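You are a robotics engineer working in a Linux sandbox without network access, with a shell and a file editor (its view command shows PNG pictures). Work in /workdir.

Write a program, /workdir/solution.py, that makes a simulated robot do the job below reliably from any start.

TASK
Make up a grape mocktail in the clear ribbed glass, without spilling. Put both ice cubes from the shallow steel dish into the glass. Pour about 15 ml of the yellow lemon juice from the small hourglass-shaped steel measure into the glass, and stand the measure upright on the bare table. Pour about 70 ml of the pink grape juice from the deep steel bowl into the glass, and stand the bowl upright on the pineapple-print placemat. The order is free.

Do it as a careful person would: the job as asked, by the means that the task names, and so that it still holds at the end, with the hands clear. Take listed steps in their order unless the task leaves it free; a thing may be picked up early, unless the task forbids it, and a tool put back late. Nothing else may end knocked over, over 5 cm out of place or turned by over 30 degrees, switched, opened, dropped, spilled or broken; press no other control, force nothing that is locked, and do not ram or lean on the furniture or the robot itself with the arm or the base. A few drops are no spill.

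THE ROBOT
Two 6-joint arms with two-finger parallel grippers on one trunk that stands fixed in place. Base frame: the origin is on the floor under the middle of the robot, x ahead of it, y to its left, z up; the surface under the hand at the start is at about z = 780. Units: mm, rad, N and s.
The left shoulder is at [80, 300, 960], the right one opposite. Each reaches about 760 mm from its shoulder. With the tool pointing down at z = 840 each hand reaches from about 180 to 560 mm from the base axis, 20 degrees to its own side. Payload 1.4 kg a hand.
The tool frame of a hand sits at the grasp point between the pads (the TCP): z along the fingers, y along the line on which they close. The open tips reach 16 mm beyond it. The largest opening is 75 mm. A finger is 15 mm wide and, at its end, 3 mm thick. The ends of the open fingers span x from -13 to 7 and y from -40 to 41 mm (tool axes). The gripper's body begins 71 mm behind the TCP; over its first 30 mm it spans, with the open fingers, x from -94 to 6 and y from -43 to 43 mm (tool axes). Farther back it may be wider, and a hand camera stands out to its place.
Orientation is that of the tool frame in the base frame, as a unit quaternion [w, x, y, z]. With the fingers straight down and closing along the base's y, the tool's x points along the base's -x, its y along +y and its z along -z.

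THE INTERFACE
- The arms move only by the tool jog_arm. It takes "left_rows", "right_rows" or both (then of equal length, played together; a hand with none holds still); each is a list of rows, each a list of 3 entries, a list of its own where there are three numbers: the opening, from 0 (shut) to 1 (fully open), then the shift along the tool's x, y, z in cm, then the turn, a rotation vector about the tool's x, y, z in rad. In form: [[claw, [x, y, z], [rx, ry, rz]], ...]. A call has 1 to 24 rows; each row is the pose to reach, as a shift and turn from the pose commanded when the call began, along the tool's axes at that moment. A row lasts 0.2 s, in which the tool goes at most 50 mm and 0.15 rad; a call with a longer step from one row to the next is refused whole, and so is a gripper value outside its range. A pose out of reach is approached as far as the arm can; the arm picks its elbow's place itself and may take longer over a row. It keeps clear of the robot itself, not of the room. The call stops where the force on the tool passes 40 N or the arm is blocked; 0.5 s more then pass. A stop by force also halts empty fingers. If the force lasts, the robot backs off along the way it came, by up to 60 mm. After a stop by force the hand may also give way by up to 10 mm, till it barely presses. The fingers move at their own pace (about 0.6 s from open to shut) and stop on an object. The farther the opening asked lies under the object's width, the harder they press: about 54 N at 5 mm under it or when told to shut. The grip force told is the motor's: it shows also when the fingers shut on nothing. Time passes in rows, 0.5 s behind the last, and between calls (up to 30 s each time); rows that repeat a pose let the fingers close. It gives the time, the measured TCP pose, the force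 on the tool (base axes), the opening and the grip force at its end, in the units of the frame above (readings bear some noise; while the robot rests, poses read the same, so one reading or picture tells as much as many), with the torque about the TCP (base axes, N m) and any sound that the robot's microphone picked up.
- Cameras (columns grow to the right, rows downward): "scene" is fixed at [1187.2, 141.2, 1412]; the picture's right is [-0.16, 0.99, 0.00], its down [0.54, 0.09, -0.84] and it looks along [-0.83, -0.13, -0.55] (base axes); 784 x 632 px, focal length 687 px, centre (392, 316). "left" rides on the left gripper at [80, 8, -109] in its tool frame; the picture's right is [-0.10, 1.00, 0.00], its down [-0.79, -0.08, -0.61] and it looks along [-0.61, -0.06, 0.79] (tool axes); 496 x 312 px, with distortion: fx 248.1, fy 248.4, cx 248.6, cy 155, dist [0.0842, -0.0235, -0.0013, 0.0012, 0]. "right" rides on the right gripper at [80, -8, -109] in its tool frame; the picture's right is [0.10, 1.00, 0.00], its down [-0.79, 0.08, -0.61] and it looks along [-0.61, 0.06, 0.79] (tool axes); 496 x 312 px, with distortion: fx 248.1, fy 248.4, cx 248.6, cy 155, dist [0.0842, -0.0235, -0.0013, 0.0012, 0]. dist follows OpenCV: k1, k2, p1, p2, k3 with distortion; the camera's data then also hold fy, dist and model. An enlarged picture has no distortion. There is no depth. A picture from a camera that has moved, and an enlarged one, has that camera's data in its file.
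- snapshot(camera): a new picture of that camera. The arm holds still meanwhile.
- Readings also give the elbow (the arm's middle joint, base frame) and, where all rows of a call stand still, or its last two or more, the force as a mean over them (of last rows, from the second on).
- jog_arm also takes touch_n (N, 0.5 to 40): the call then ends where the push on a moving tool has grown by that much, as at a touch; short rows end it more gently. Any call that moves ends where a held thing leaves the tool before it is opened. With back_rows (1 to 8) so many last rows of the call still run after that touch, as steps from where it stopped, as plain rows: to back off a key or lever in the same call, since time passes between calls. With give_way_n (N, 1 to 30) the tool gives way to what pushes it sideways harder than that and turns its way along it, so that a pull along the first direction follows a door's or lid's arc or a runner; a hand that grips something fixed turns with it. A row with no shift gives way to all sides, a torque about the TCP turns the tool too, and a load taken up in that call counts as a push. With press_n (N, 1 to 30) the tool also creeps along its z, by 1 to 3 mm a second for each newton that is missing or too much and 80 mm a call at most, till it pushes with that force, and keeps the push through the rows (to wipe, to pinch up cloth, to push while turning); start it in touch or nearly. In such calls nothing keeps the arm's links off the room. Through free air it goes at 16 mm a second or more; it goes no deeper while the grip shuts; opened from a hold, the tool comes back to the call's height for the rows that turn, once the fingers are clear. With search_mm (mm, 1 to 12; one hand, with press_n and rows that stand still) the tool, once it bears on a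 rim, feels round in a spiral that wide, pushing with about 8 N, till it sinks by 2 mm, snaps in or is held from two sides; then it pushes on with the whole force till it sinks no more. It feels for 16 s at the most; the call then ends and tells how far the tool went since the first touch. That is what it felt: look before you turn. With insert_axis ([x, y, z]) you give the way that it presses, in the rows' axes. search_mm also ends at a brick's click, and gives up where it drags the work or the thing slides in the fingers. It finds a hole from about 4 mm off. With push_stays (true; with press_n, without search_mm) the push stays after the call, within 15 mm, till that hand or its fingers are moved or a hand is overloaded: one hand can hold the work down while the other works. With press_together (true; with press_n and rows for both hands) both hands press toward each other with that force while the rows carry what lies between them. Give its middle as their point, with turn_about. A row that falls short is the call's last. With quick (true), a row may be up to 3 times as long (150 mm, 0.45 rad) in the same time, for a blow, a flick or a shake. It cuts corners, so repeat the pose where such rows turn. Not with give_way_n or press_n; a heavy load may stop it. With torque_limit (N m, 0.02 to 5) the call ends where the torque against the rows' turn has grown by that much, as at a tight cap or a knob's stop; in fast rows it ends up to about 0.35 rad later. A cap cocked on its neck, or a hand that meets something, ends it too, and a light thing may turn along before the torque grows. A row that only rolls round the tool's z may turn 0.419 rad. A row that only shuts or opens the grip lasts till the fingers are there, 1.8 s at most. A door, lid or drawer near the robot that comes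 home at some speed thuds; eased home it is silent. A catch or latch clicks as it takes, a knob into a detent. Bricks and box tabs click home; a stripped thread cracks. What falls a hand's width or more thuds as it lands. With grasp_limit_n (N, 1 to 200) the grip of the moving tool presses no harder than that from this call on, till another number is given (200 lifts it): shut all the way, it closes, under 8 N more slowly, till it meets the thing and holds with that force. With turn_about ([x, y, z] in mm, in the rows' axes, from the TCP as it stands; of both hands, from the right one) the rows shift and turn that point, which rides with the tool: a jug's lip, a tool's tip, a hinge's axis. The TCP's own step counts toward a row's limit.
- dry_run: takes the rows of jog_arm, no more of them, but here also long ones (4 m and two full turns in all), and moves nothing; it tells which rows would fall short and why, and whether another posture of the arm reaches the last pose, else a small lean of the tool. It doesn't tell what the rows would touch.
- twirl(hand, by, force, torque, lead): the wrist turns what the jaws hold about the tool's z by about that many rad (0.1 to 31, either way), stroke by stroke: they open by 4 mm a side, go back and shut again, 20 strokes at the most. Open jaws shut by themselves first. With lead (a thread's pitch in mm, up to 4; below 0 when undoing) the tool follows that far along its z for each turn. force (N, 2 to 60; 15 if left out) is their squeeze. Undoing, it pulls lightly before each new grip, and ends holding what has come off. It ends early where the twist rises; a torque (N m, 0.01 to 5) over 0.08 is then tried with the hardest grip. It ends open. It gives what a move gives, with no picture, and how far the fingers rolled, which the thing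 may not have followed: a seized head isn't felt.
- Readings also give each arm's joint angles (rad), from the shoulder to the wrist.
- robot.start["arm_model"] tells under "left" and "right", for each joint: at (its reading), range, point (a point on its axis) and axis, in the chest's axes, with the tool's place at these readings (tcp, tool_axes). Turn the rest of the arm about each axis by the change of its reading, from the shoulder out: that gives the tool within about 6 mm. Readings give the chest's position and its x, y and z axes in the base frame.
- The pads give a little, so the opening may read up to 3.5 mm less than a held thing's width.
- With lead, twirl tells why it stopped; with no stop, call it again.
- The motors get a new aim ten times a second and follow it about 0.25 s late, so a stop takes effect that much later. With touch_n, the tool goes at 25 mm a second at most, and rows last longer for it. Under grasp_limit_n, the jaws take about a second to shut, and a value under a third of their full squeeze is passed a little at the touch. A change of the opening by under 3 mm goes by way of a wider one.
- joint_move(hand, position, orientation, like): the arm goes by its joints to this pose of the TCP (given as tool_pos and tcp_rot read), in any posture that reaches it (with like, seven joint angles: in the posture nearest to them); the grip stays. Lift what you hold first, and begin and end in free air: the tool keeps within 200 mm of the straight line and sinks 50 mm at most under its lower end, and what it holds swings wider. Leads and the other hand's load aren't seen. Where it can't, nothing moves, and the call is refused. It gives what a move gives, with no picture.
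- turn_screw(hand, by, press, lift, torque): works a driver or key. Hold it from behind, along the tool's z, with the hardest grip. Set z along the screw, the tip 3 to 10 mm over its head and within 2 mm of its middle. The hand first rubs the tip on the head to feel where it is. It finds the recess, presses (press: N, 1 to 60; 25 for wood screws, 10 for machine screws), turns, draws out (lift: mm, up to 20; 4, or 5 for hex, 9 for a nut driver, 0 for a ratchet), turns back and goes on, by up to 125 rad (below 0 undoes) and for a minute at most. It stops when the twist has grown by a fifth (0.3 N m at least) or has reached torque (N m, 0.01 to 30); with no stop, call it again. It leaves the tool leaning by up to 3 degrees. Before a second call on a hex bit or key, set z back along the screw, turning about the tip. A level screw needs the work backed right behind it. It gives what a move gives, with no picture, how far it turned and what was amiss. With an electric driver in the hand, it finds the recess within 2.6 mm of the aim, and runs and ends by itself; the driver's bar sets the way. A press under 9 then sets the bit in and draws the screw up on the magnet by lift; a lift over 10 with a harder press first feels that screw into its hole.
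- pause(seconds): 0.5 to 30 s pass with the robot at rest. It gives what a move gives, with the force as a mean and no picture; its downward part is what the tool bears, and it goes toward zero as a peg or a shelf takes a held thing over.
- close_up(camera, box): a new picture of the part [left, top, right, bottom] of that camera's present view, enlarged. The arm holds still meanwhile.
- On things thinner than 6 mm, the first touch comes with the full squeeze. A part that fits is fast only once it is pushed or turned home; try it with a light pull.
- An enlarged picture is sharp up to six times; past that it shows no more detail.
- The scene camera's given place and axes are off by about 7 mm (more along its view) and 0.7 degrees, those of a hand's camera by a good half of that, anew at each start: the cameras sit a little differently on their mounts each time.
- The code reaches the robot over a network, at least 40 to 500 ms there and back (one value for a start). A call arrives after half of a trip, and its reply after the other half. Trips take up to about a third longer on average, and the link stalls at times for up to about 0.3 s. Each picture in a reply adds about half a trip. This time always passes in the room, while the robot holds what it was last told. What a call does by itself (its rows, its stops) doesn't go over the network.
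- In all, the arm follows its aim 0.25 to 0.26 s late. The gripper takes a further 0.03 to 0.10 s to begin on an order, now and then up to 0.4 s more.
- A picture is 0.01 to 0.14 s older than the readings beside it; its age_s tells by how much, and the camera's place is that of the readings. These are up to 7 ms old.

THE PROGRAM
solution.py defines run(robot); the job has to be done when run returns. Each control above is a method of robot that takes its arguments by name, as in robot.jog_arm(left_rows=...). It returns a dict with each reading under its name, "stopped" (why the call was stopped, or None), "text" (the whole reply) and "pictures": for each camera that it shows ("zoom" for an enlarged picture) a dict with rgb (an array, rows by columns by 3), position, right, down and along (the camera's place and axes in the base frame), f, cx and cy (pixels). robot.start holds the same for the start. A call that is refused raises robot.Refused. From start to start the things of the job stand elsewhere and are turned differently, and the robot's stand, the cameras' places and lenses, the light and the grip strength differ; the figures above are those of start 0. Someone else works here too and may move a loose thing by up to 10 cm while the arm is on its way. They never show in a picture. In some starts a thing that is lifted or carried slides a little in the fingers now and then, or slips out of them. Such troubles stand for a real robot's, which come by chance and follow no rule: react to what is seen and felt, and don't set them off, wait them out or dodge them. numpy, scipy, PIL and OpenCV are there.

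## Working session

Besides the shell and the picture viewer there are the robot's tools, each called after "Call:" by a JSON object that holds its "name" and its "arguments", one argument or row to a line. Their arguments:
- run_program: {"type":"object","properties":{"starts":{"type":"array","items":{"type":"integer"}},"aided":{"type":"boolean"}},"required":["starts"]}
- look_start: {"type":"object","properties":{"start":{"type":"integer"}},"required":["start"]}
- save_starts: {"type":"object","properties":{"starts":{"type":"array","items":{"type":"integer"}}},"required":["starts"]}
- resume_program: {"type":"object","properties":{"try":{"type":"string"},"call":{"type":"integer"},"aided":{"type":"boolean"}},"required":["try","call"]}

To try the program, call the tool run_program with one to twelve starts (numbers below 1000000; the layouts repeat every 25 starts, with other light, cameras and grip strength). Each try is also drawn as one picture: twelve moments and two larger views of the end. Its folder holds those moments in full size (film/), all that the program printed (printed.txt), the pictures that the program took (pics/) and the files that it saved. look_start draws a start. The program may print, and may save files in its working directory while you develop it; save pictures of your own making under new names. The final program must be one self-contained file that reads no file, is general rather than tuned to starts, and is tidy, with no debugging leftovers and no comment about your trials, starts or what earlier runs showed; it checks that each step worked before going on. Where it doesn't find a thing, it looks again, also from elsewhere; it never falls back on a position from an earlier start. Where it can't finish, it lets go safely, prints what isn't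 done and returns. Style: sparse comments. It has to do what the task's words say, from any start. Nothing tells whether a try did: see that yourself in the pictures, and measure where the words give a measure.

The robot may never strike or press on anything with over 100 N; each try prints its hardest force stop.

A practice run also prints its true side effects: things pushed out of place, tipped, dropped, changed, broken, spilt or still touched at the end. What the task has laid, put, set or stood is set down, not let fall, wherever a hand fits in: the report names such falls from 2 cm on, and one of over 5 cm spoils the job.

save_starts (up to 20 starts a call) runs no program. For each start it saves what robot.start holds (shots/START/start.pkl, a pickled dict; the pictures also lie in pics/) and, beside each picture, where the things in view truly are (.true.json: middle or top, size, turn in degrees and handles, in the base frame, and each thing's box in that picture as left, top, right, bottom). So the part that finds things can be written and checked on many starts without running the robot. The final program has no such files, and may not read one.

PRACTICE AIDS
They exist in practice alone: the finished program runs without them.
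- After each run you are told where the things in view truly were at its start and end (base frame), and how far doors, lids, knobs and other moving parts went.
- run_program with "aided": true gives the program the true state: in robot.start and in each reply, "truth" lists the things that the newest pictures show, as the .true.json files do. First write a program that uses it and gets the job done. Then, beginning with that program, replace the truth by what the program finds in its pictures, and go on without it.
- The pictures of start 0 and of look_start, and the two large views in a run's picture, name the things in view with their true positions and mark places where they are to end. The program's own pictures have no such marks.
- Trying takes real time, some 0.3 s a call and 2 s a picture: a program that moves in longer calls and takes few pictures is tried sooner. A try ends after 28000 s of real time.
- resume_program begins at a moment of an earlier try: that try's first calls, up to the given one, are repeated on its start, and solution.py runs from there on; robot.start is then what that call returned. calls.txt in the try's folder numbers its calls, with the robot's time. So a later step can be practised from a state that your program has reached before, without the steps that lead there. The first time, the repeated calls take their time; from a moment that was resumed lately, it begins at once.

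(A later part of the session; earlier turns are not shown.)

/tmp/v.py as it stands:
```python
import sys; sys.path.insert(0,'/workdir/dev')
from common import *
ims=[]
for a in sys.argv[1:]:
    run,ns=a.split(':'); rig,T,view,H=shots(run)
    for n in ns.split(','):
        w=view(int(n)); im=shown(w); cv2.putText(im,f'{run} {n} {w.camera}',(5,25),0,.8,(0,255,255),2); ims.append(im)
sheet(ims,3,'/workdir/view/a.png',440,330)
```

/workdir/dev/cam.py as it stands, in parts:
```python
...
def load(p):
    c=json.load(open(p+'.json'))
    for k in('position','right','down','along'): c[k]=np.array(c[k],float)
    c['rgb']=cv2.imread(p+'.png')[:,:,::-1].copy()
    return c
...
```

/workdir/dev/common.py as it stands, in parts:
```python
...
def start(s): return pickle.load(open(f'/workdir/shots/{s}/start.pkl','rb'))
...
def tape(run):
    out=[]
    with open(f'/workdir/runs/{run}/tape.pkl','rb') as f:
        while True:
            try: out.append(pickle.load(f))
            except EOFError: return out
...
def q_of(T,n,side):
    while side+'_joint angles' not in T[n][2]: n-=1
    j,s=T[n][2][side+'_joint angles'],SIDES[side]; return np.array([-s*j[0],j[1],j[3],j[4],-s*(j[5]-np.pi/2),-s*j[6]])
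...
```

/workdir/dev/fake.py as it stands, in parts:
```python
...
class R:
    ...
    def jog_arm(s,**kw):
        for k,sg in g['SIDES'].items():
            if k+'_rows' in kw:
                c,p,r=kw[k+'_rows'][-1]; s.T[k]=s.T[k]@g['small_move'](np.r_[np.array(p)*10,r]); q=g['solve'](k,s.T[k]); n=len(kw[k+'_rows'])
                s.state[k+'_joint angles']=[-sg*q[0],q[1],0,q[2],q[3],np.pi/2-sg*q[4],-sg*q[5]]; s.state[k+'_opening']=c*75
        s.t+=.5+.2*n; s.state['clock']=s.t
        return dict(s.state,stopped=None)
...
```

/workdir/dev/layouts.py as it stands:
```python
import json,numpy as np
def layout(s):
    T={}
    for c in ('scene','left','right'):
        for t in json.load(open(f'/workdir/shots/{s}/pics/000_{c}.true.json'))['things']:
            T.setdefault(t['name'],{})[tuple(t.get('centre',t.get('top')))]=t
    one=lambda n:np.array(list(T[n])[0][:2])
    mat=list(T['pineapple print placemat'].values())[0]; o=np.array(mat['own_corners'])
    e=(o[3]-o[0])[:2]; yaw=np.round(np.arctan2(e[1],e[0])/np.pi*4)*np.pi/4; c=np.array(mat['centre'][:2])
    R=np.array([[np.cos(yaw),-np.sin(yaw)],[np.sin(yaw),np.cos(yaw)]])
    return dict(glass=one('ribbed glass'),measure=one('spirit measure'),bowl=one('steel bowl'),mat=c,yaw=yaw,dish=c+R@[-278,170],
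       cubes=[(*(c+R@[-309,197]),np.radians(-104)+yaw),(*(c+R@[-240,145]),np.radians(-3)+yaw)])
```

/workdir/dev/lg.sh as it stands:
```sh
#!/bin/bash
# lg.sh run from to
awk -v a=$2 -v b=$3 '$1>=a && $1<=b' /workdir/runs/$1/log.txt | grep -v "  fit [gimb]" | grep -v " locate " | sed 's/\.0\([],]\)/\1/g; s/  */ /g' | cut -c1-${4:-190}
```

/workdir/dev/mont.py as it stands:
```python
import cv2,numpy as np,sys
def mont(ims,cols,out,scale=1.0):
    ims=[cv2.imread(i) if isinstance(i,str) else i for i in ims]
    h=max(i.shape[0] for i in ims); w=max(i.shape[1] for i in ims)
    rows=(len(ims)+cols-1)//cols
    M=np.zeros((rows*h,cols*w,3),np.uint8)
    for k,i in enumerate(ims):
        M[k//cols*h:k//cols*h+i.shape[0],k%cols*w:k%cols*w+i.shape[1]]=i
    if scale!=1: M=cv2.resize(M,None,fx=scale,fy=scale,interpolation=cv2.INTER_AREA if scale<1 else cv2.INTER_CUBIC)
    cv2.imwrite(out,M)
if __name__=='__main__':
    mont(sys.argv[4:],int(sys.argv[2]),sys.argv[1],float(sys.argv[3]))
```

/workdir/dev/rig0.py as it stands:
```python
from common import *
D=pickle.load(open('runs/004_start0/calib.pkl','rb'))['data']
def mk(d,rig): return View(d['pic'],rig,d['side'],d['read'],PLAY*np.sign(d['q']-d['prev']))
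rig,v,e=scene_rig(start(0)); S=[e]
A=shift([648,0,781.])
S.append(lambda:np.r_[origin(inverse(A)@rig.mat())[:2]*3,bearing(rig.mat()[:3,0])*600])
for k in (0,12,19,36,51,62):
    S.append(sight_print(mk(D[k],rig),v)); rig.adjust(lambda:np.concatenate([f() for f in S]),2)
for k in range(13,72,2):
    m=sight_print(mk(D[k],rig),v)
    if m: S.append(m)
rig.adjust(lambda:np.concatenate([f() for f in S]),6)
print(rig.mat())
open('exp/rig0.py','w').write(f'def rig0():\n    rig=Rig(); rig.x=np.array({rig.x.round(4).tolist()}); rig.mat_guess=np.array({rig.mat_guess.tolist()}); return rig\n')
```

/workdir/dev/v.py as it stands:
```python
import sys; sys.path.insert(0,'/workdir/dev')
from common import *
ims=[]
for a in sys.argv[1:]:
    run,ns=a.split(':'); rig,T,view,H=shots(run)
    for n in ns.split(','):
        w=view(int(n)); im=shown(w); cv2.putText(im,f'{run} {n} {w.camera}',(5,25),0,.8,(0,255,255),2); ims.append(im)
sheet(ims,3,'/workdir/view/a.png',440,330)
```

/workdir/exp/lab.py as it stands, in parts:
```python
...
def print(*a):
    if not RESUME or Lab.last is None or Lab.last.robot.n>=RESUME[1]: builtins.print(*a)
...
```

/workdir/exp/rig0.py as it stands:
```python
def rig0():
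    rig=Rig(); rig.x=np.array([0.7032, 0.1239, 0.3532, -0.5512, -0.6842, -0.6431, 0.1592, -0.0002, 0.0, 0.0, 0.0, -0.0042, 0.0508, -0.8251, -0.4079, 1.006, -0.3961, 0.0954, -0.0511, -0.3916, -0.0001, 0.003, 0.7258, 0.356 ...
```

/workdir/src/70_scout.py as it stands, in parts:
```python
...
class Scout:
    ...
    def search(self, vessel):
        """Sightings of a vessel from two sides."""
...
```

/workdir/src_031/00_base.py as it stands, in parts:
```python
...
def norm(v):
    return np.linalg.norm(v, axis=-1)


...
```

Call:
{"name": "run_program", "arguments": {
  "starts": [81,216,141,131,144,138,130,147,143,148],
  "aided": true
}}

```text
start 81: the program ran to its end; ended at 409 s after 258 calls; force stops 0; side effects: none; picture: runs/034_start81/film.png
truly, at the start (base frame, mm): ice cube middle [339.0, 397.0, 792.0], turned -104.0 degrees; ribbed glass middle [315.0, 188.0, 838.0], turned -45.0 degrees; ice cube middle [408.0, 345.0, 792.0], turned -3.0 degrees; spirit measure middle [239.0, -37.0, 824.0], turned 71.0 degrees; dark wooden table top [670.0, 200.0, 780.0], turned -90.0 degrees; steel bowl middle [684.0, 158.0, 812.0], turned 129.0 degrees; pineapple print placemat middle [648.0, 200.0, 781.0], its own corners [[468.0, 460.0, 781.0], [468.0, -60.0, 781.0], [828.0, -60.0, 781.0], [828.0, 460.0, 781.0]], 100% lying open; ice dish middle [370.0, 370.0, 798.0], turned -90.0 degrees; lemon half middle [525.0, -345.0, 813.0], turned -90.0 degrees; lemon half middle [560.0, -415.0, 811.0], turned 10.0 degrees; lemon half middle [615.0, -350.0, 814.0], turned -40.0 degrees; wooden board middle [580.0, -430.0, 788.0], turned -90.0 degrees; mint sprig middle [514.0, -506.0, 799.0], turned -105.0 degrees; black grape middle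 [524.0, 540.0, 791.0], turned -83.0 degrees; black grape middle [556.0, 536.0, 791.0], turned 39.0 degrees; black grape middle [515.0, 564.0, 790.0], turned -174.0 degrees
truly, at the end (base frame, mm): ribbed glass middle [315.0, 188.0, 838.0], turned -45.0 degrees; spirit measure middle [298.0, -38.0, 824.0], turned 78.0 degrees; dark wooden table top [670.0, 200.0, 780.0], turned -90.0 degrees; steel bowl middle [686.0, 157.0, 812.0], turned 131.0 degrees; pineapple print placemat middle [648.0, 200.0, 781.0], its own corners [[468.0, 460.0, 781.0], [468.0, -60.0, 781.0], [828.0, -60.0, 781.0], [828.0, 460.0, 781.0]], 100% lying open; ice dish middle [370.0, 370.0, 798.0], turned -90.0 degrees; mint sprig middle [514.0, -506.0, 799.0], turned -105.0 degrees; black grape middle [524.0, 540.0, 791.0], turned -83.0 degrees; black grape middle [515.0, 564.0, 790.0], turned -174.0 degrees; black grape middle [510.0, 591.0, 791.0], turned 67.0 degrees; lemon half middle [525.0, -345.0, 813.0], turned -90.0 degrees; lemon half middle [560.0, -415.0, 811.0], turned 10.0 degrees; black grape middle [556.0, 536.0, 791.0], turned 39.0 degrees; black grape middle [528.0, 607.0, 790.0], turned 144.0 degrees; mint sprig middle [580.0, -511.0, 799.0], turned -80.0 degrees; black grape middle [557.0, 569.0, 791.0], turned 119.0 degrees

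start 216: the program ran to its end; ended at 439 s after 257 calls; force stops 0; side effects: none; picture: runs/034_start216/film.png
truly, at the start (base frame, mm): ice cube middle [379.0, -101.0, 792.0], turned -149.0 degrees; ribbed glass middle [206.0, -234.0, 838.0], turned -88.0 degrees; ice cube middle [391.0, -186.0, 792.0], turned -48.0 degrees; spirit measure middle [16.0, -500.0, 824.0], turned 58.0 degrees; dark wooden table top [474.0, -474.0, 780.0], turned -135.0 degrees; steel bowl middle [595.0, -421.0, 812.0], turned 52.0 degrees; pineapple print placemat middle [458.0, -458.0, 781.0], its own corners [[515.0, -147.0, 781.0], [147.0, -515.0, 781.0], [402.0, -769.0, 781.0], [769.0, -402.0, 781.0]], 100% lying open; ice dish middle [382.0, -141.0, 798.0], turned -135.0 degrees; black grape middle [611.0, -130.0, 791.0], turned -128.0 degrees; black grape middle [631.0, -156.0, 791.0], turned -6.0 degrees; black grape middle [654.0, -185.0, 791.0], turned 170.0 degrees; black grape middle [622.0, -106.0, 790.0], turned 141.0 degrees; black grape middle [664.0, -165.0, 790.0], turned -107.0 degrees; black grape middle [655.0, -133.0, 791.0], turned 74.0 degrees; left table drawer middle [507.0, -68.0, 679.0], slid to 0.0 (shut 0.0, open 320.0); grape dish middle [661.0, -131.0, 798.0], turned -135.0 degrees
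truly, at the end (base frame, mm): ice cube middle [200.0, -236.0, 819.0], turned 15.0 degrees; ribbed glass middle [206.0, -234.0, 838.0], turned -88.0 degrees; ice cube middle [215.0, -231.0, 836.0], turned 24.0 degrees; spirit measure middle [31.0, -545.0, 824.0], turned -109.0 degrees; dark wooden table top [474.0, -474.0, 780.0], turned -135.0 degrees; steel bowl middle [598.0, -420.0, 812.0], turned 54.0 degrees; pineapple print placemat middle [458.0, -458.0, 781.0], its own corners [[515.0, -147.0, 781.0], [147.0, -515.0, 781.0], [402.0, -769.0, 781.0], [769.0, -402.0, 781.0]], 100% lying open; lemon half middle [-14.0, -757.0, 813.0], turned -135.0 degrees; lemon half middle [46.0, -824.0, 814.0], turned -85.0 degrees; wooden muddler middle [300.0, -834.0, 796.0], turned -131.0 degrees; lemon half middle [-39.0, -831.0, 811.0], turned -35.0 degrees; wooden board middle [-35.0, -856.0, 788.0], turned -135.0 degrees; bar spoon middle [499.0, -725.0, 784.0], turned -135.0 degrees; lemon reamer middle [152.0, -958.0, 817.0], turned -135.0 degrees
truly, parts that move: left table drawer slides from 0 (shut) to 320 (open) mm: 0 at the start, 0 to 0 on the way, 0 at the end; blender speed dial turns from 0 (shut) to 120 (open) degrees: 0 at the start, 0 to 0 on the way, 0 at the end

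start 141: the program ran to its end; ended at 456 s after 378 calls; force stops 0; side effects: none; picture: runs/034_start141/film.png
truly, at the start (base frame, mm): ice cube middle [379.0, -101.0, 792.0], turned -149.0 degrees; ribbed glass middle [206.0, -234.0, 838.0], turned -88.0 degrees; ice cube middle [391.0, -186.0, 792.0], turned -48.0 degrees; spirit measure middle [16.0, -500.0, 824.0], turned 58.0 degrees; dark wooden table top [474.0, -474.0, 780.0], turned -135.0 degrees; steel bowl middle [595.0, -421.0, 812.0], turned 52.0 degrees; pineapple print placemat middle [458.0, -458.0, 781.0], its own corners [[515.0, -147.0, 781.0], [147.0, -515.0, 781.0], [402.0, -769.0, 781.0], [769.0, -402.0, 781.0]], 100% lying open; ice dish middle [382.0, -141.0, 798.0], turned -135.0 degrees; black grape middle [611.0, -130.0, 791.0], turned -128.0 degrees; black grape middle [631.0, -156.0, 791.0], turned -6.0 degrees; black grape middle [654.0, -185.0, 791.0], turned 170.0 degrees; black grape middle [622.0, -106.0, 790.0], turned 141.0 degrees; black grape middle [664.0, -165.0, 790.0], turned -107.0 degrees; black grape middle [655.0, -133.0, 791.0], turned 74.0 degrees; left table drawer middle [507.0, -68.0, 679.0], slid to 0.0 (shut 0.0, open 320.0); grape dish middle [661.0, -131.0, 798.0], turned -135.0 degrees
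truly, at the end (base frame, mm): ice cube middle [205.0, -227.0, 814.0], turned -170.0 degrees; ribbed glass middle [206.0, -234.0, 838.0], turned -88.0 degrees; ice cube middle [202.0, -242.0, 833.0], turned -23.0 degrees; spirit measure middle [16.0, -500.0, 824.0], turned 58.0 degrees; dark wooden table top [474.0, -474.0, 780.0], turned -135.0 degrees; steel bowl middle [579.0, -453.0, 812.0], turned 16.0 degrees; pineapple print placemat middle [458.0, -458.0, 781.0], its own corners [[515.0, -147.0, 781.0], [147.0, -515.0, 781.0], [402.0, -769.0, 781.0], [769.0, -402.0, 781.0]], 100% lying open; ice dish middle [382.0, -141.0, 798.0], turned -135.0 degrees; black grape middle [611.0, -130.0, 791.0], turned -128.0 degrees; black grape middle [631.0, -156.0, 791.0], turned -6.0 degrees; black grape middle [654.0, -185.0, 791.0], turned 170.0 degrees; black grape middle [622.0, -106.0, 790.0], turned 141.0 degrees; black grape middle [664.0, -165.0, 790.0], turned -107.0 degrees; black grape middle [655.0, -133.0, 791.0], turned 74.0 degrees; grape dish middle [661.0, -131.0, 798.0], turned -135.0 degrees; black grape middle [690.0, -169.0, 790.0], turned 5.0 degrees
truly, parts that move: left table drawer slides from 0 (shut) to 320 (open) mm: 0 at the start, 0 to 0 on the way, 0 at the end; right table drawer slides from 0 (shut) to 320 (open) mm: 0 at the start, 0 to 0 on the way, 0 at the end; blender speed dial turns from 0 (shut) to 120 (open) degrees: 0 at the start, 0 to 0 on the way, 0 at the end; blender paddle turns from 0 (shut) to 180 (open) degrees: -0 at the start, -0 to -0 on the way, -0 at the end
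159 !! come_above the glass has been moved
229 !! search the glass is not to be seen standing anywhere
251 !! take_cube an ice cube has been moved
299 !! plan_take neither arm can take the measure and pour it
301 !! plan_take neither arm can take the measure and pour it
303 !! plan_take neither arm can take the measure and pour it
305 !! plan_take neither arm can take the measure and pour it
370 !! plan_take neither arm can take the measure and pour it
372 !! plan_take neither arm can take the measure and pour it
374 !! plan_take neither arm can take the measure and pour it
376 !! plan_take neither arm can take the measure and pour it
Not done: pouring the lemon juice and standing the measure on the table (neither arm can take the measure and pour it).

start 131: the program ran to its end; ended at 554 s after 288 calls; force stops 0; side effects: spilled 16 ml or g; something was spilt; picture: runs/034_start131/film.png
truly, at the start (base frame, mm): ice cube middle [339.0, 397.0, 792.0], turned -104.0 degrees; ribbed glass middle [315.0, 188.0, 838.0], turned -45.0 degrees; ice cube middle [408.0, 345.0, 792.0], turned -3.0 degrees; spirit measure middle [239.0, -37.0, 824.0], turned 71.0 degrees; dark wooden table top [670.0, 200.0, 780.0], turned -90.0 degrees; steel bowl middle [684.0, 158.0, 812.0], turned 129.0 degrees; pineapple print placemat middle [648.0, 200.0, 781.0], its own corners [[468.0, 460.0, 781.0], [468.0, -60.0, 781.0], [828.0, -60.0, 781.0], [828.0, 460.0, 781.0]], 100% lying open; ice dish middle [370.0, 370.0, 798.0], turned -90.0 degrees; lemon half middle [525.0, -345.0, 813.0], turned -90.0 degrees; lemon half middle [560.0, -415.0, 811.0], turned 10.0 degrees; lemon half middle [615.0, -350.0, 814.0], turned -40.0 degrees; wooden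 board middle [580.0, -430.0, 788.0], turned -90.0 degrees; mint sprig middle [514.0, -506.0, 799.0], turned -105.0 degrees; black grape middle [524.0, 540.0, 791.0], turned -83.0 degrees; mint sprig middle [580.0, -511.0, 799.0], turned -80.0 degrees; black grape middle [556.0, 536.0, 791.0], turned 39.0 degrees
truly, at the end (base frame, mm): ribbed glass middle [315.0, 188.0, 838.0], turned -45.0 degrees; ice cube middle [324.0, 185.0, 830.0], turned -16.0 degrees; spirit measure middle [298.0, -23.0, 824.0], turned 80.0 degrees; dark wooden table top [670.0, 200.0, 780.0], turned -90.0 degrees; steel bowl middle [656.0, 151.0, 812.0], turned 63.0 degrees; pineapple print placemat middle [648.0, 200.0, 781.0], its own corners [[468.0, 460.0, 781.0], [468.0, -60.0, 781.0], [828.0, -60.0, 781.0], [828.0, 460.0, 781.0]], 100% lying open; mint sprig middle [514.0, -506.0, 799.0], turned -105.0 degrees; lemon half middle [525.0, -345.0, 813.0], turned -90.0 degrees; lemon half middle [560.0, -415.0, 811.0], turned 10.0 degrees; ice dish middle [370.0, 370.0, 798.0], turned -90.0 degrees; mint sprig middle [580.0, -511.0, 799.0], turned -80.0 degrees; wooden board middle [580.0, -430.0, 788.0], turned -90.0 degrees; lemon half middle [615.0, -350.0, 814.0], turned -40.0 degrees; mint sprig middle [645.0, -491.0, 799.0], turned -55.0 degrees; grape dish middle [560.0, 575.0, 798.0], turned -90.0 degrees; black grape middle [586.0, 553.0, 790.0], turned -62.0 degrees
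truly, parts that move: kitchen scale tare button slides from 0 (shut) to 2 (open) mm: -0 at the start, -0 to -0 on the way, -0 at the end; right table drawer slides from 0 (shut) to 320 (open) mm: 0 at the start, 0 to 0 on the way, 0 at the end
215 !! come_above the bowl has slipped out
217 !! grip the left arm was stopped in row 1 (left hand): the held thing left the tool; the commanded pose is now the mea
The bowl has slipped out of the fingers; juice may have been spilt.

start 144: the program ran to its end; ended at 411 s after 270 calls; force stops 0; side effects: none; picture: runs/034_start144/film.png
truly, at the start (base frame, mm): ice cube middle [389.0, 47.0, 792.0], turned -104.0 degrees; ribbed glass middle [355.0, -119.0, 838.0], turned 154.0 degrees; ice cube middle [458.0, -5.0, 792.0], turned -3.0 degrees; spirit measure middle [424.0, -267.0, 824.0], turned -65.0 degrees; dark wooden table top [720.0, -150.0, 780.0], turned -90.0 degrees; steel bowl middle [745.0, -102.0, 812.0], turned 16.0 degrees; pineapple print placemat middle [698.0, -150.0, 781.0], its own corners [[518.0, 110.0, 781.0], [518.0, -410.0, 781.0], [878.0, -410.0, 781.0], [878.0, 110.0, 781.0]], 100% lying open; black grape middle [560.0, 241.0, 791.0], turned 67.0 degrees; kitchen scale tare button middle [544.0, 415.0, 799.0], slid to -0.0 (shut 0.0, open 2.0); black grape middle [578.0, 257.0, 790.0], turned 144.0 degrees; black grape middle [565.0, 214.0, 790.0], turned -174.0 degrees; sugar spoon middle [608.0, 338.0, 784.0], turned 2.0 degrees; black grape middle [600.0, 272.0, 790.0], turned 12.0 degrees; black grape middle [574.0, 190.0, 791.0], turned -83.0 degrees; black grape middle [605.0, 245.0, 790.0], turned -19.0 degrees; grape dish middle [610.0, 225.0, 798.0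], turned -90.0 degrees
truly, at the end (base frame, mm): ribbed glass middle [355.0, -119.0, 838.0], turned 154.0 degrees; spirit measure middle [423.0, -266.0, 824.0], turned -66.0 degrees; dark wooden table top [720.0, -150.0, 780.0], turned -90.0 degrees; steel bowl middle [728.0, -103.0, 812.0], turned 14.0 degrees; pineapple print placemat middle [698.0, -150.0, 781.0], its own corners [[518.0, 110.0, 781.0], [518.0, -410.0, 781.0], [878.0, -410.0, 781.0], [878.0, 110.0, 781.0]], 100% lying open; kitchen scale tare button middle [544.0, 415.0, 799.0], slid to -0.0 (shut 0.0, open 2.0); kitchen scale middle [630.0, 470.0, 789.0], turned -90.0 degrees; lemon half middle [575.0, -695.0, 813.0], turned -90.0 degrees; sugar spoon middle [608.0, 338.0, 784.0], turned 2.0 degrees; black grape middle [560.0, 241.0, 791.0], turned 67.0 degrees; black grape middle [578.0, 257.0, 790.0], turned 144.0 degrees; black grape middle [600.0, 272.0, 790.0], turned 12.0 degrees; black grape middle [565.0, 214.0, 790.0], turned -174.0 degrees; black grape middle [605.0, 245.0, 790.0], turned -19.0 degrees; black grape middle [632.0, 267.0, 791.0], turned -5.0 degrees; lemon half middle [665.0, -700.0, 814.0], turned -40.0 degrees
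truly, parts that move: kitchen scale tare button slides from 0 (shut) to 2 (open) mm: -0 at the start, -0 to -0 on the way, -0 at the end; blender speed dial turns from 0 (shut) to 120 (open) degrees: 0 at the start, 0 to 0 on the way, 0 at the end; left table drawer slides from 0 (shut) to 320 (open) mm: 0 at the start, 0 to 0 on the way, 0 at the end

start 138: the program ran to its end; ended at 441 s after 293 calls; force stops 0; side effects: none; picture: runs/034_start138/film.png
truly, at the start (base frame, mm): ice cube middle [661.0, 253.0, 792.0], turned -149.0 degrees; ribbed glass middle [514.0, 117.0, 838.0], turned 79.0 degrees; ice cube middle [674.0, 168.0, 792.0], turned -48.0 degrees; spirit measure middle [443.0, -35.0, 824.0], turned 109.0 degrees; dark wooden table top [757.0, -120.0, 780.0], turned -135.0 degrees; steel bowl middle [631.0, -123.0, 812.0], turned 56.0 degrees; pineapple print placemat middle [741.0, -105.0, 781.0], its own corners [[798.0, 206.0, 781.0], [430.0, -161.0, 781.0], [684.0, -416.0, 781.0], [1052.0, -48.0, 781.0]], 100% lying open; lemon half middle [269.0, -403.0, 813.0], turned -135.0 degrees; lemon half middle [329.0, -470.0, 814.0], turned -85.0 degrees; lemon half middle [244.0, -477.0, 811.0], turned -35.0 degrees; right table drawer middle [351.0, -153.0, 679.0], slid to 0.0 (shut 0.0, open 320.0); wooden board middle [247.0, -502.0, 788.0], turned -135.0 degrees; wooden muddler middle [583.0, -481.0, 796.0], turned -131.0 degrees; ice dish middle [665.0, 212.0, 798.0], turned -135.0 degrees; lemon reamer middle [435.0, -605.0, 817.0], turned -135.0 degrees; mint sprig middle [250.0, -591.0, 799.0], turned -100.0 degrees
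truly, at the end (base frame, mm): ribbed glass middle [514.0, 117.0, 838.0], turned 79.0 degrees; spirit measure middle [426.0, -22.0, 824.0], turned 109.0 degrees; dark wooden table top [757.0, -120.0, 780.0], turned -135.0 degrees; steel bowl middle [633.0, -121.0, 812.0], turned 64.0 degrees; pineapple print placemat middle [741.0, -105.0, 781.0], its own corners [[798.0, 206.0, 781.0], [430.0, -161.0, 781.0], [684.0, -416.0, 781.0], [1052.0, -48.0, 781.0]], 100% lying open; lemon half middle [329.0, -470.0, 814.0], turned -85.0 degrees; lid middle [311.0, -693.0, 990.0], turned -135.0 degrees; lemon half middle [244.0, -477.0, 811.0], turned -35.0 degrees; lemon half middle [269.0, -403.0, 813.0], turned -135.0 degrees; wooden board middle [247.0, -502.0, 788.0], turned -135.0 degrees; mint sprig middle [250.0, -591.0, 799.0], turned -100.0 degrees; soda water bottle middle [311.0, -693.0, 886.0], turned -135.0 degrees; lemon reamer middle [435.0, -605.0, 817.0], turned -135.0 degrees; mint sprig middle [190.0, -560.0, 799.0], turned -125.0 degrees; mint sprig middle [147.0, -510.0, 799.0], turned -150.0 degrees; lid middle [403.0, -799.0, 1008.0], turned -135.0 degrees
truly, parts that move: right table drawer slides from 0 (shut) to 320 (open) mm: 0 at the start, 0 to 0 on the way, 0 at the end
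174 !! come_above the measure has slid in the fingers
178 !! come_above the measure has slid in the fingers

start 130: the program ran to its end; ended at 412 s after 255 calls; force stops 0; side effects: none; picture: runs/034_start130/film.png
truly, at the start (base frame, mm): ice cube middle [389.0, 347.0, 792.0], turned -104.0 degrees; ribbed glass middle [358.0, 170.0, 838.0], turned -152.0 degrees; ice cube middle [458.0, 295.0, 792.0], turned -3.0 degrees; spirit measure middle [308.0, -100.0, 824.0], turned 17.0 degrees; dark wooden table top [720.0, 150.0, 780.0], turned -90.0 degrees; steel bowl middle [736.0, 15.0, 812.0], turned -77.0 degrees; pineapple print placemat middle [698.0, 150.0, 781.0], its own corners [[518.0, 410.0, 781.0], [518.0, -110.0, 781.0], [878.0, -110.0, 781.0], [878.0, 410.0, 781.0]], 100% lying open; ice dish middle [420.0, 320.0, 798.0], turned -90.0 degrees; lemon half middle [575.0, -395.0, 813.0], turned -90.0 degrees; black grape middle [574.0, 490.0, 791.0], turned -83.0 degrees; lemon half middle [610.0, -465.0, 811.0], turned 10.0 degrees; black grape middle [565.0, 514.0, 790.0], turned -174.0 degrees; lemon half middle [665.0, -400.0, 814.0], turned -40.0 degrees; black grape middle [606.0, 486.0, 791.0], turned 39.0 degrees; black grape middle [560.0, 541.0, 791.0], turned 67.0 degrees; wooden board middle [630.0, -480.0, 788.0], turned -90.0 degrees
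truly, at the end (base frame, mm): ribbed glass middle [358.0, 170.0, 838.0], turned -152.0 degrees; ice cube middle [362.0, 178.0, 836.0], turned -29.0 degrees; spirit measure middle [352.0, -88.0, 824.0], turned 28.0 degrees; dark wooden table top [720.0, 150.0, 780.0], turned -90.0 degrees; steel bowl middle [720.0, 14.0, 812.0], turned -78.0 degrees; pineapple print placemat middle [698.0, 150.0, 781.0], its own corners [[518.0, 410.0, 781.0], [518.0, -110.0, 781.0], [878.0, -110.0, 781.0], [878.0, 410.0, 781.0]], 100% lying open; ice dish middle [420.0, 320.0, 798.0], turned -90.0 degrees; mint sprig middle [564.0, -556.0, 799.0], turned -105.0 degrees; lemon half middle [575.0, -395.0, 813.0], turned -90.0 degrees; black grape middle [560.0, 541.0, 791.0], turned 67.0 degrees; black grape middle [565.0, 514.0, 790.0], turned -174.0 degrees; black grape middle [574.0, 490.0, 791.0], turned -83.0 degrees; lemon half middle [610.0, -465.0, 811.0], turned 10.0 degrees; black grape middle [578.0, 557.0, 790.0], turned 144.0 degrees; black grape middle [606.0, 486.0, 791.0], turned 39.0 degrees; black grape middle [607.0, 519.0, 791.0], turned 119.0 degrees

start 147: the program ran to its end; ended at 393 s after 249 calls; force stops 0; side effects: none; picture: runs/034_start147/film.png
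truly, at the start (base frame, mm): ice cube middle [389.0, 347.0, 792.0], turned -104.0 degrees; ribbed glass middle [381.0, 140.0, 838.0], turned 156.0 degrees; ice cube middle [458.0, 295.0, 792.0], turned -3.0 degrees; spirit measure middle [347.0, -129.0, 824.0], turned -126.0 degrees; dark wooden table top [720.0, 150.0, 780.0], turned -90.0 degrees; steel bowl middle [782.0, 163.0, 812.0], turned -154.0 degrees; pineapple print placemat middle [698.0, 150.0, 781.0], its own corners [[518.0, 410.0, 781.0], [518.0, -110.0, 781.0], [878.0, -110.0, 781.0], [878.0, 410.0, 781.0]], 100% lying open; ice dish middle [420.0, 320.0, 798.0], turned -90.0 degrees; black grape middle [574.0, 490.0, 791.0], turned -83.0 degrees; black grape middle [565.0, 514.0, 790.0], turned -174.0 degrees; black grape middle [606.0, 486.0, 791.0], turned 39.0 degrees; black grape middle [560.0, 541.0, 791.0], turned 67.0 degrees; wooden board middle [630.0, -480.0, 788.0], turned -90.0 degrees; black grape middle [607.0, 519.0, 791.0], turned 119.0 degrees; mint sprig middle [564.0, -556.0, 799.0], turned -105.0 degrees; black grape middle [644.0, 481.0, 791.0], turned -145.0 degrees
truly, at the end (base frame, mm): ribbed glass middle [381.0, 140.0, 838.0], turned 156.0 degrees; ice cube middle [381.0, 149.0, 837.0], turned -6.0 degrees; spirit measure middle [347.0, -130.0, 824.0], turned -122.0 degrees; dark wooden table top [720.0, 150.0, 780.0], turned -90.0 degrees; steel bowl middle [766.0, 162.0, 812.0], turned -167.0 degrees; pineapple print placemat middle [698.0, 150.0, 781.0], its own corners [[518.0, 410.0, 781.0], [518.0, -110.0, 781.0], [878.0, -110.0, 781.0], [878.0, 410.0, 781.0]], 100% lying open; ice dish middle [420.0, 320.0, 798.0], turned -90.0 degrees; mint sprig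 middle [564.0, -556.0, 799.0], turned -105.0 degrees; black grape middle [560.0, 541.0, 791.0], turned 67.0 degrees; black grape middle [565.0, 514.0, 790.0], turned -174.0 degrees; black grape middle [574.0, 490.0, 791.0], turned -83.0 degrees; lemon half middle [575.0, -395.0, 813.0], turned -90.0 degrees; black grape middle [578.0, 557.0, 790.0], turned 144.0 degrees; lemon half middle [610.0, -465.0, 811.0], turned 10.0 degrees; black grape middle [606.0, 486.0, 791.0], turned 39.0 degrees; black grape middle [607.0, 519.0, 791.0], turned 119.0 degrees
truly, parts that move: blender speed dial turns from 0 (shut) to 120 (open) degrees: 0 at the start, 0 to 0 on the way, 0 at the end; blender paddle turns from 0 (shut) to 180 (open) degrees: -0 at the start, -0 to -0 on the way, -0 at the end; blender drive turns from 0 (shut) to 180 (open) degrees: 0 at the start, 0 to 0 on the way, 0 at the end

start 143: the program ran to its end; ended at 350 s after 262 calls; force stops 0; side effects: none; picture: runs/034_start143/film.png
truly, at the start (base frame, mm): ice cube middle [439.0, 197.0, 792.0], turned -104.0 degrees; ribbed glass middle [473.0, 36.0, 838.0], turned 8.0 degrees; ice cube middle [508.0, 145.0, 792.0], turned -3.0 degrees; spirit measure middle [373.0, -180.0, 824.0], turned -89.0 degrees; dark wooden table top [770.0, 0.0, 780.0], turned -90.0 degrees; steel bowl middle [753.0, -28.0, 812.0], turned 20.0 degrees; pineapple print placemat middle [748.0, 0.0, 781.0], its own corners [[568.0, 260.0, 781.0], [568.0, -260.0, 781.0], [928.0, -260.0, 781.0], [928.0, 260.0, 781.0]], 100% lying open; ice dish middle [470.0, 170.0, 798.0], turned -90.0 degrees; black grape middle [615.0, 364.0, 790.0], turned -174.0 degrees; black grape middle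 [624.0, 340.0, 791.0], turned -83.0 degrees; black grape middle [610.0, 391.0, 791.0], turned 67.0 degrees; black grape middle [628.0, 407.0, 790.0], turned 144.0 degrees; black grape middle [656.0, 336.0, 791.0], turned 39.0 degrees; black grape middle [657.0, 369.0, 791.0], turned 119.0 degrees; grape dish middle [660.0, 375.0, 798.0], turned -90.0 degrees; black grape middle [655.0, 395.0, 790.0], turned -19.0 degrees
truly, at the end (base frame, mm): ribbed glass middle [473.0, 36.0, 838.0], turned 8.0 degrees; spirit measure middle [404.0, -180.0, 824.0], turned -86.0 degrees; dark wooden table top [770.0, 0.0, 780.0], turned -90.0 degrees; steel bowl middle [754.0, -30.0, 812.0], turned 23.0 degrees; pineapple print placemat middle [748.0, 0.0, 781.0], its own corners [[568.0, 260.0, 781.0], [568.0, -260.0, 781.0], [928.0, -260.0, 781.0], [928.0, 260.0, 781.0]], 100% lying open; kitchen scale tare button middle [594.0, 565.0, 799.0], slid to -0.0 (shut 0.0, open 2.0); lemon half middle [625.0, -545.0, 813.0], turned -90.0 degrees; black grape middle [610.0, 391.0, 791.0], turned 67.0 degrees; black grape middle [628.0, 407.0, 790.0], turned 144.0 degrees; black grape middle [615.0, 364.0, 790.0], turned -174.0 degrees; sugar spoon middle [658.0, 488.0, 784.0], turned 2.0 degrees; black grape middle [650.0, 422.0, 790.0], turned 12.0 degrees; black grape middle [624.0, 340.0, 791.0], turned -83.0 degrees; lemon half middle [660.0, -615.0, 811.0], turned 10.0 degrees; black grape middle [655.0, 395.0, 790.0], turned -19.0 degrees; grape dish middle [660.0, 375.0, 798.0], turned -90.0 degrees
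truly, parts that move: kitchen scale tare button slides from 0 (shut) to 2 (open) mm: -0 at the start, -0 to -0 on the way, -0 at the end

start 148: the program ran to its end; ended at 367 s after 260 calls; force stops 0; side effects: none; picture: runs/034_start148/film.png
truly, at the start (base frame, mm): ice cube middle [439.0, 297.0, 792.0], turned -104.0 degrees; ribbed glass middle [414.0, 59.0, 838.0], turned 170.0 degrees; ice cube middle [508.0, 245.0, 792.0], turned -3.0 degrees; spirit measure middle [490.0, -173.0, 824.0], turned 54.0 degrees; dark wooden table top [770.0, 100.0, 780.0], turned -90.0 degrees; steel bowl middle [647.0, 47.0, 812.0], turned 46.0 degrees; pineapple print placemat middle [748.0, 100.0, 781.0], its own corners [[568.0, 360.0, 781.0], [568.0, -160.0, 781.0], [928.0, -160.0, 781.0], [928.0, 360.0, 781.0]], 100% lying open; kitchen scale tare button middle [594.0, 665.0, 799.0], slid to -0.0 (shut 0.0, open 2.0); left table drawer middle [507.0, 410.0, 679.0], slid to 0.0 (shut 0.0, open 320.0); black grape middle [610.0, 491.0, 791.0], turned 67.0 degrees; black grape middle [615.0, 464.0, 790.0], turned -174.0 degrees; black grape middle [628.0, 507.0, 790.0], turned 144.0 degrees; ice dish middle [470.0, 270.0, 798.0], turned -90.0 degrees; sugar spoon middle [658.0, 588.0, 784.0], turned 2.0 degrees; black grape middle [624.0, 440.0, 791.0], turned -83.0 degrees; wooden board middle [680.0, -530.0, 788.0], turned -90.0 degrees
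truly, at the end (base frame, mm): ribbed glass middle [414.0, 59.0, 838.0], turned 170.0 degrees; spirit measure middle [491.0, -187.0, 824.0], turned 59.0 degrees; dark wooden table top [770.0, 100.0, 780.0], turned -90.0 degrees; steel bowl middle [663.0, 47.0, 812.0], turned 47.0 degrees; pineapple print placemat middle [748.0, 100.0, 781.0], its own corners [[568.0, 360.0, 781.0], [568.0, -160.0, 781.0], [928.0, -160.0, 781.0], [928.0, 360.0, 781.0]], 100% lying open; ice dish middle [470.0, 270.0, 798.0], turned -90.0 degrees; black grape middle [610.0, 491.0, 791.0], turned 67.0 degrees; lemon half middle [625.0, -445.0, 813.0], turned -90.0 degrees; black grape middle [615.0, 464.0, 790.0], turned -174.0 degrees; black grape middle [624.0, 440.0, 791.0], turned -83.0 degrees; black grape middle [628.0, 507.0, 790.0], turned 144.0 degrees; mint sprig middle [614.0, -606.0, 799.0], turned -105.0 degrees; kitchen scale tare button middle [594.0, 665.0, 799.0], slid to -0.0 (shut 0.0, open 2.0); lemon half middle [660.0, -515.0, 811.0], turned 10.0 degrees; black grape middle [650.0, 522.0, 790.0], turned 12.0 degrees; black grape middle [655.0, 495.0, 790.0], turned -19.0 degrees
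truly, parts that move: kitchen scale tare button slides from 0 (shut) to 2 (open) mm: -0 at the start, -0 to -0 on the way, -0 at the end; left table drawer slides from 0 (shut) to 320 (open) mm: 0 at the start, 0 to 0 on the way, 0 at the end; blender speed dial turns from 0 (shut) to 120 (open) degrees: 0 at the start, 0 to 0 on the way, 0 at the end
```

```bash
cd /workdir && dev/lg.sh 034_start131 200 222 150; dev/lg.sh 028_start54 0 999 150 | grep -A9 "take bowl" | head -14; cd dev; python - <<'E'
from common import *
for run,a,b in (('034_start131',211,218),('034_start81',0,0),('028_start54',0,0)):
    T=tape(run)
    if not a:
        import re
        L=open(f'../runs/{run}/log.txt').read(); a=int(re.search(r'(\d+) +\d+ == pour bowl',L).group(1))-2; b=a+6
    print(run)
    for n in range(a,b):
        r=T[n][2]
        if isinstance(r,dict) and T[n][0]=='jog_arm':
            s=[k for k in T[n][1] if 'rows' in k][0][:-5]
            print(n,len(T[n][1][s+'_rows']),r.get('clock'),r.get(s+'_tool_pos'),q_of(T,n,s),r.get(s+'_opening'),r.get(s+'_grasp_force'),[(t['centre'],t['tilt']) for t in r.get('truth') or [] if 'bowl' in t['name']], r.get('sound',''))
E
```

```text
 201 399 above 0 16 left [-0.4 0.7 1.1 0.6 -0.2 0.8]
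 213 417 grip 0 -> 6.3 miss [ 2.8 -0.1 1.8]
 214 419 == pour bowl
 215 422 !! come_above Trouble the bowl has slipped out ['come_above', 'check_hold']
 217 424 !! grip Trouble the left arm was stopped in row 1 (left hand): the held thing left the tool; the commanded pose is now the measured one ['gri
 218 425 grip 0 -> 0.0 miss [ 7.1 -2.9 10.1]
 219 427 grip 10 -> 10.1 miss [ 9.1 -3.4 15.3]
 219 427 == add_juice bowl
 222 431 elsewhere left True
 206 292 == take bowl
 207 297 plan left grip [ 55.8 0. -20.3] axis [-4.6 4.2 -7.8]
 209 306 elsewhere right True
 214 309 above 0 16 left [-0.4 0.6 1.4 0.6 -0.1 0.7]
 223 319 grip 0 -> 4.0 miss [6.2 3.8 8.3]
 224 320 == pour bowl
 226 324 !! come_above Trouble the left arm was stopped in row 9 (left hand): the held thing left the tool; the commanded pose is now the measured one
 227 325 grip 0 -> 0.0 miss [ 7.8 -2.3 8.3]
 228 326 grip 10 -> 9.9 miss [ 8.1 -1.1 8.7]
 228 326 == add_juice bowl
--
 234 326 == take bowl
 235 331 plan left grip [ 55.8 0. -20.3] axis [-4.6 4.2 -7.8]
 237 339 elsewhere right True
034_start131
211 1 414.6 [636.7, 122.7, 832.2] [-0.38  0.93  1.24  0.25 -0.11  0.84] 30.1 0.1 [([684.0, 158.0, 812.0], 0)] 
213 2 416.9 [638.0, 123.3, 834.0] [-0.38  0.93  1.25  0.24 -0.12  0.83] 6.3 51.0 [([686.0, 154.0, 814.0], 3)] 
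214 5 418.8 [639.5, 122.6, 856.6] [-0.38  0.9   1.2   0.31 -0.12  0.83] 6.3 50.6 [([687.0, 153.0, 834.0], 3)] 
215 9 421.7 [645.7, 122.5, 986.2] [-0.38  0.84  0.82  0.7  -0.13  0.84] 0.0 39.3 [([655.0, 150.0, 812.0], 0)] 
216 2 422.8 [645.8, 121.7, 986.6] [-0.38  0.84  0.82  0.7  -0.13  0.83] 0.0 38.7 [([655.0, 150.0, 812.0], 0)] 
034_start81
209 2 330.3 [658.3, 201.3, 833.2] [-0.09  0.93  1.24  0.23  0.07 -0.82] 5.8 51.0 [([691.0, 159.0, 814.0], 4)] 
210 5 332.0 [656.5, 201.1, 854.0] [-0.09  0.9   1.21  0.3   0.07 -0.82] 5.8 50.9 [([688.0, 159.0, 832.0], 4)] 
211 9 334.6 [656.1, 200.8, 975.4] [-0.09  0.83  0.86  0.72  0.07 -0.82] 5.8 51.1 [([688.0, 159.0, 955.0], 3)] 
212 20 339.3 [341.9, 338.1, 963.1] [ 0.45 -0.05  2.03  0.9   0.63  0.29] 5.8 50.8 [([342.0, 279.0, 949.0], 4)] 
028_start54
222 5 317.7 [574.0, 128.2, 840.3] [-0.41  0.72  1.54  0.22 -0.1   0.75] 30.4 0.2 [([635.0, 159.0, 812.0], 0)] 
223 2 318.8 [580.2, 129.0, 851.7] [-0.41  0.71  1.54  0.2  -0.12  0.76] 4.0 54.0 [([637.0, 158.0, 816.0], 7)] 
224 4 320.2 [594.3, 132.1, 855.7] [-0.39  0.74  1.47  0.23 -0.1   0.78] 4.0 53.9 [([649.0, 156.0, 818.0], 10)] 
225 9 322.9 [597.1, 130.9, 974.8] [-0.39  0.62  1.19  0.59 -0.09  0.78] 0.0 36.8 [([621.0, 140.0, 812.0], 0)] 
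227 2 324.6 [605.4, 129.2, 984.7] [-0.39  0.62  1.19  0.56 -0.1   0.79] 0.0 36.4 [([621.0, 140.0, 812.0], 0)] 
```

```bash
cd /workdir && dev/lg.sh 028_start55 205 256 175 | grep -E "grip|HELD|!!|==" | head -14; cd dev; python - <<'E'
from common import *
import re
T=tape('028_start55')
print([(n,T[n][2].get('left_opening'),T[n][2].get('right_opening'),round(T[n][2]['left_tool_pos'][2]),round(T[n][2]['right_tool_pos'][2])) for n in list(range(208,220))+list(range(246,254)) if T[n][0]=='jog_arm'])
E
cat ../exp/faults3.py | head -30
```

```text
 213 400 grip 0 -> 3.9 miss [7.5 0.6 4.3]
 214 402 == pour bowl
 221 412 !! regard Moved the bowl hangs from the fingertips ['regard']
 222 416 grip 0 -> 3.9 miss [1.1 3.4 0.8]
 223 418 == add_juice bowl
 223 418 == stand bowl
 228 429 HELD [733.4 24.8 834.4] tilt 4.8 true [([740, 28, 834], 5)] change [ -1.2 -10.7 -9.8] [-2.7 -4.1 2.3] opening 3.9 dz 15
 233 438 grip 30 -> 29.9 miss [ 0.4 -0.2 2.7]
 237 443 == take bowl
 238 449 plan right grip [ 55.3 0. -19.9] axis [-3.8 -7.1 -6. ]
 247 466 grip 0 -> 6.0 miss [0.8 0.9 0.4]
 248 468 == pour bowl
 253 478 HELD [289.2 245.7 935.5] tilt 4.5 true [([293, 247, 934], 5)] change [ -7.6 -4.5 -15.6] [-2.3 -3.9 4.1] opening 4.4 dz 11
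 253 478 !! come_above Moved the bowl has slid in the fingers ['come_above', 'check_hold']
[(208, 63.9, 29.9, 1018, 846), (209, 63.9, 29.9, 1018, 850), (210, 63.9, 29.9, 1018, 846), (212, 63.9, 29.9, 1018, 864), (213, 63.9, 3.9, 1018, 875), (214, 63.9, 3.9, 1018, 883), (215, 63.9, 3.9, 1018, 986), (216, 63.9, 3.9, 1018, 992), (217, 63.9, 3.9, 1018, 995), (247, 63.9, 6.0, 1018, 848), (248, 63.9, 6.0, 1018, 871), (249, 63.9, 5.3, 1018, 990), (250, 63.9, 4.8, 1018, 989), (251, 63.9, 4.4, 1018, 995)]


# ---- development only: injected shallow grip ----
_TAB={54: [428.0, 83.0, 635.0, 159.0], 55: [358.0, 170.0, 736.0, 15.0]}
_S={}
def _setup(o,s,r):
    t={x['name']:x.get('centre') for x in r.start['truth']}; key=np.r_[t['ribbed glass'][:2],t['steel bowl'][:2]]
    _S['on']=min(norm(np.array(v)-key) for v in _TAB.values())<5
_spy(Job,'__init__',_setup)
def _shallow(arm,op,**k):
    if _S['on'] and k.get('grasp_limit_n')==200 and arm.claw==30:
        _S['on']=False; print('fault shallow'); T=arm.tool(); arm.line(T@shift(27*unit(T[2,:3]*[1,0,1])))
_spy(Arm,'grip',None,_shallow)
```

```bash
cd /workdir/dev; python - <<'E'
from common import *
for run,n in (('034_start131',215),('033_start81',227),('034_start81',211)):
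    T=tape(run)
    for k in (n-1,n):
        r=T[k][2]; print(run,k,r['stopped'],r['left_wrist_force'],r['left_torque'],[l for l in r['text'].split('\n') if not l.startswith(('left','right','chest','clock','truth'))][:3])
    print([round(norm(np.array(row[1]))*10) for row in T[n][1]['left_rows']], set(row[0] for row in T[n][1]['left_rows']))
E
python v.py 034_start131:220,221,223 033_start81:228 ; grep -l "left the tool\|slipped" ../runs/*/printed.txt | sed 's/.*runs.//; s/.printed.txt//' | tr '\n' ' '
```

```text
034_start131 214 None [4.8, -1.9, -4.7] [-0.06, 0.07, -0.06] []
034_start131 215 None [-7.0, 2.5, -2.8] [-0.11, -0.04, -0.03] []
[5, 14, 29, 48, 67, 86, 89, 95, 100] {0.0}
033_start81 226 None [3.8, -0.6, -4.8] [0.02, 0.0, 0.03] []
033_start81 227 None [-5.8, 1.2, -0.9] [0.08, -0.01, 0.0] []
[5, 14, 29, 48, 67, 86, 93, 95, 100] {0.0}
034_start81 210 None [-0.7, -0.2, -5.3] [0.06, -0.02, -0.04] []
034_start81 211 None [-7.4, 1.4, -4.0] [0.06, -0.06, 0.01] []
[5, 14, 29, 48, 67, 86, 93, 95, 100] {0.0}
024_start29 024_start30 024_start31 024_start32 024_start33 027_start48 028_start49 028_start54 030_start64 033_start81 034_start131 
```

View /workdir/view/a.png

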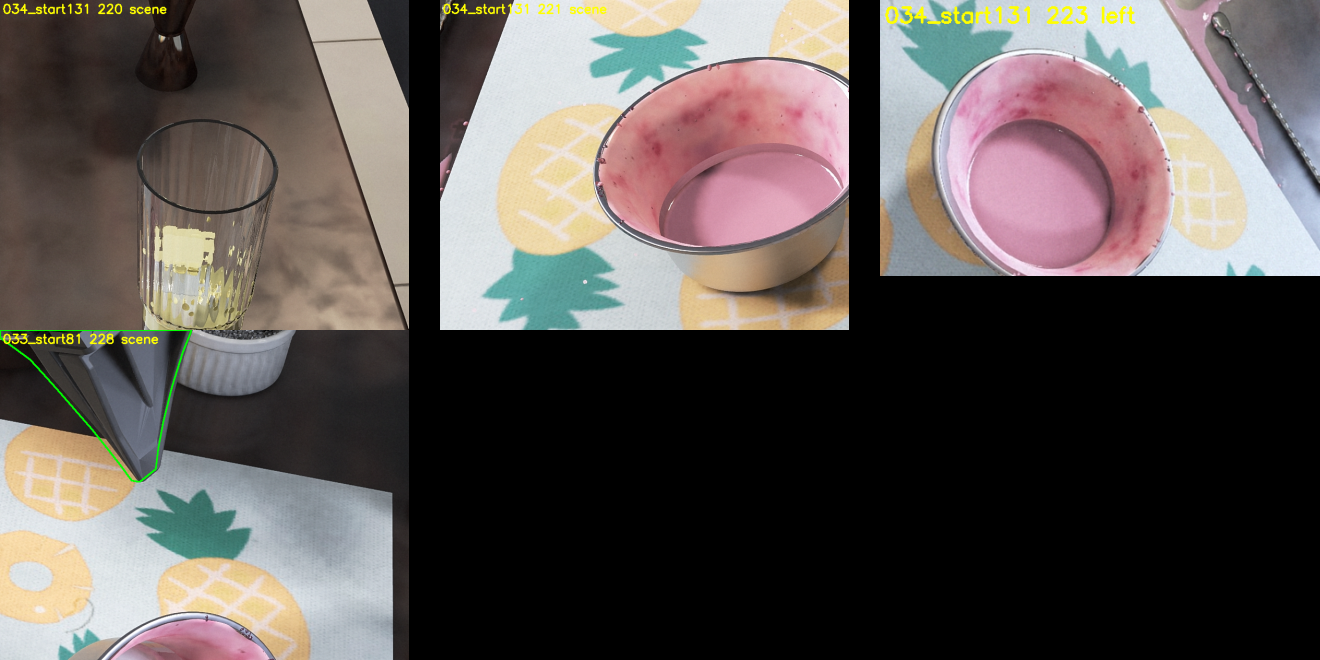

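```bash
cd /workdir; cat > solution.py <<'E'
import pickle
def run(robot):
    for name,n in (('033_start81',227),('034_start131',215)):
        T=[]
        with open(f'/workdir/runs/{name}/tape.pkl','rb') as f:
            for _ in range(n+1): T.append(pickle.load(f))
        if abs(T[n-1][2]['left_tool_pos'][1]-robot.start['left_tool_pos'][1])<20:
            print(name,robot.start['left_opening'],robot.start['left_tool_pos'])
            r=robot.jog_arm(**T[n][1]); print(r['left_opening'],r['left_tool_pos'],r['stopped'])
E
dev/lg.sh 034_start141 140 162 130 | head -30; awk '$1>=150 && $1<=166' runs/034_start141/log.txt | grep -E "fit glass|locate glass" | sed 's/  */ /g' | cut -c1-100; grep "locate measure" runs/034_start141/log.txt | tail -2; grep -E " arm |calibrated" runs/034_start141/log.txt | head -3
```

```text
 141 201 elsewhere left True
 150 201 elsewhere left False
 153 206 elsewhere left True
 156 210 elsewhere left True
 158 212 elsewhere left True
 159 212 !! come_above Moved the glass has been moved ['come_above', 'check', 'check']
 159 212 == add_ice 
 150 201 fit glass scene 150 [ 2.1 -1.4 0. ] 0.46 shown 1.0
 155 206 fit glass left 155 [-0.8 -0.4 0. ] 0.88 shown 1.0
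 157 210 fit glass left 157 [3.7 7.6 0. ] 0.68 shown 1.0
 159 212 fit glass left 159 [ 0.1 -5.1 0. ] 0.89 shown 1.0
 159 212 locate glass [ 210.9 -240.8 895. ] [([206.0, -234.0, 838.0], 0)]
 160 212 fit glass left 160 [ 0.3 -1. 0. ] 0.91 shown 1.0
 160 212 locate glass [ 211.2 -241.8 895. ] [([206.0, -234.0, 838.0], 0)]
 374   454 locate measure [  14.  -500.8  868. ] [([16.0, -500.0, 824.0], 0)]
 376   454 locate measure [  13.9 -500.8  868. ] [([16.0, -500.0, 824.0], 0)]
  29    55 arm right found 7 shots 8
  47    80 arm left found 7 shots 15
  48    87 calibrated chi 13 15
```

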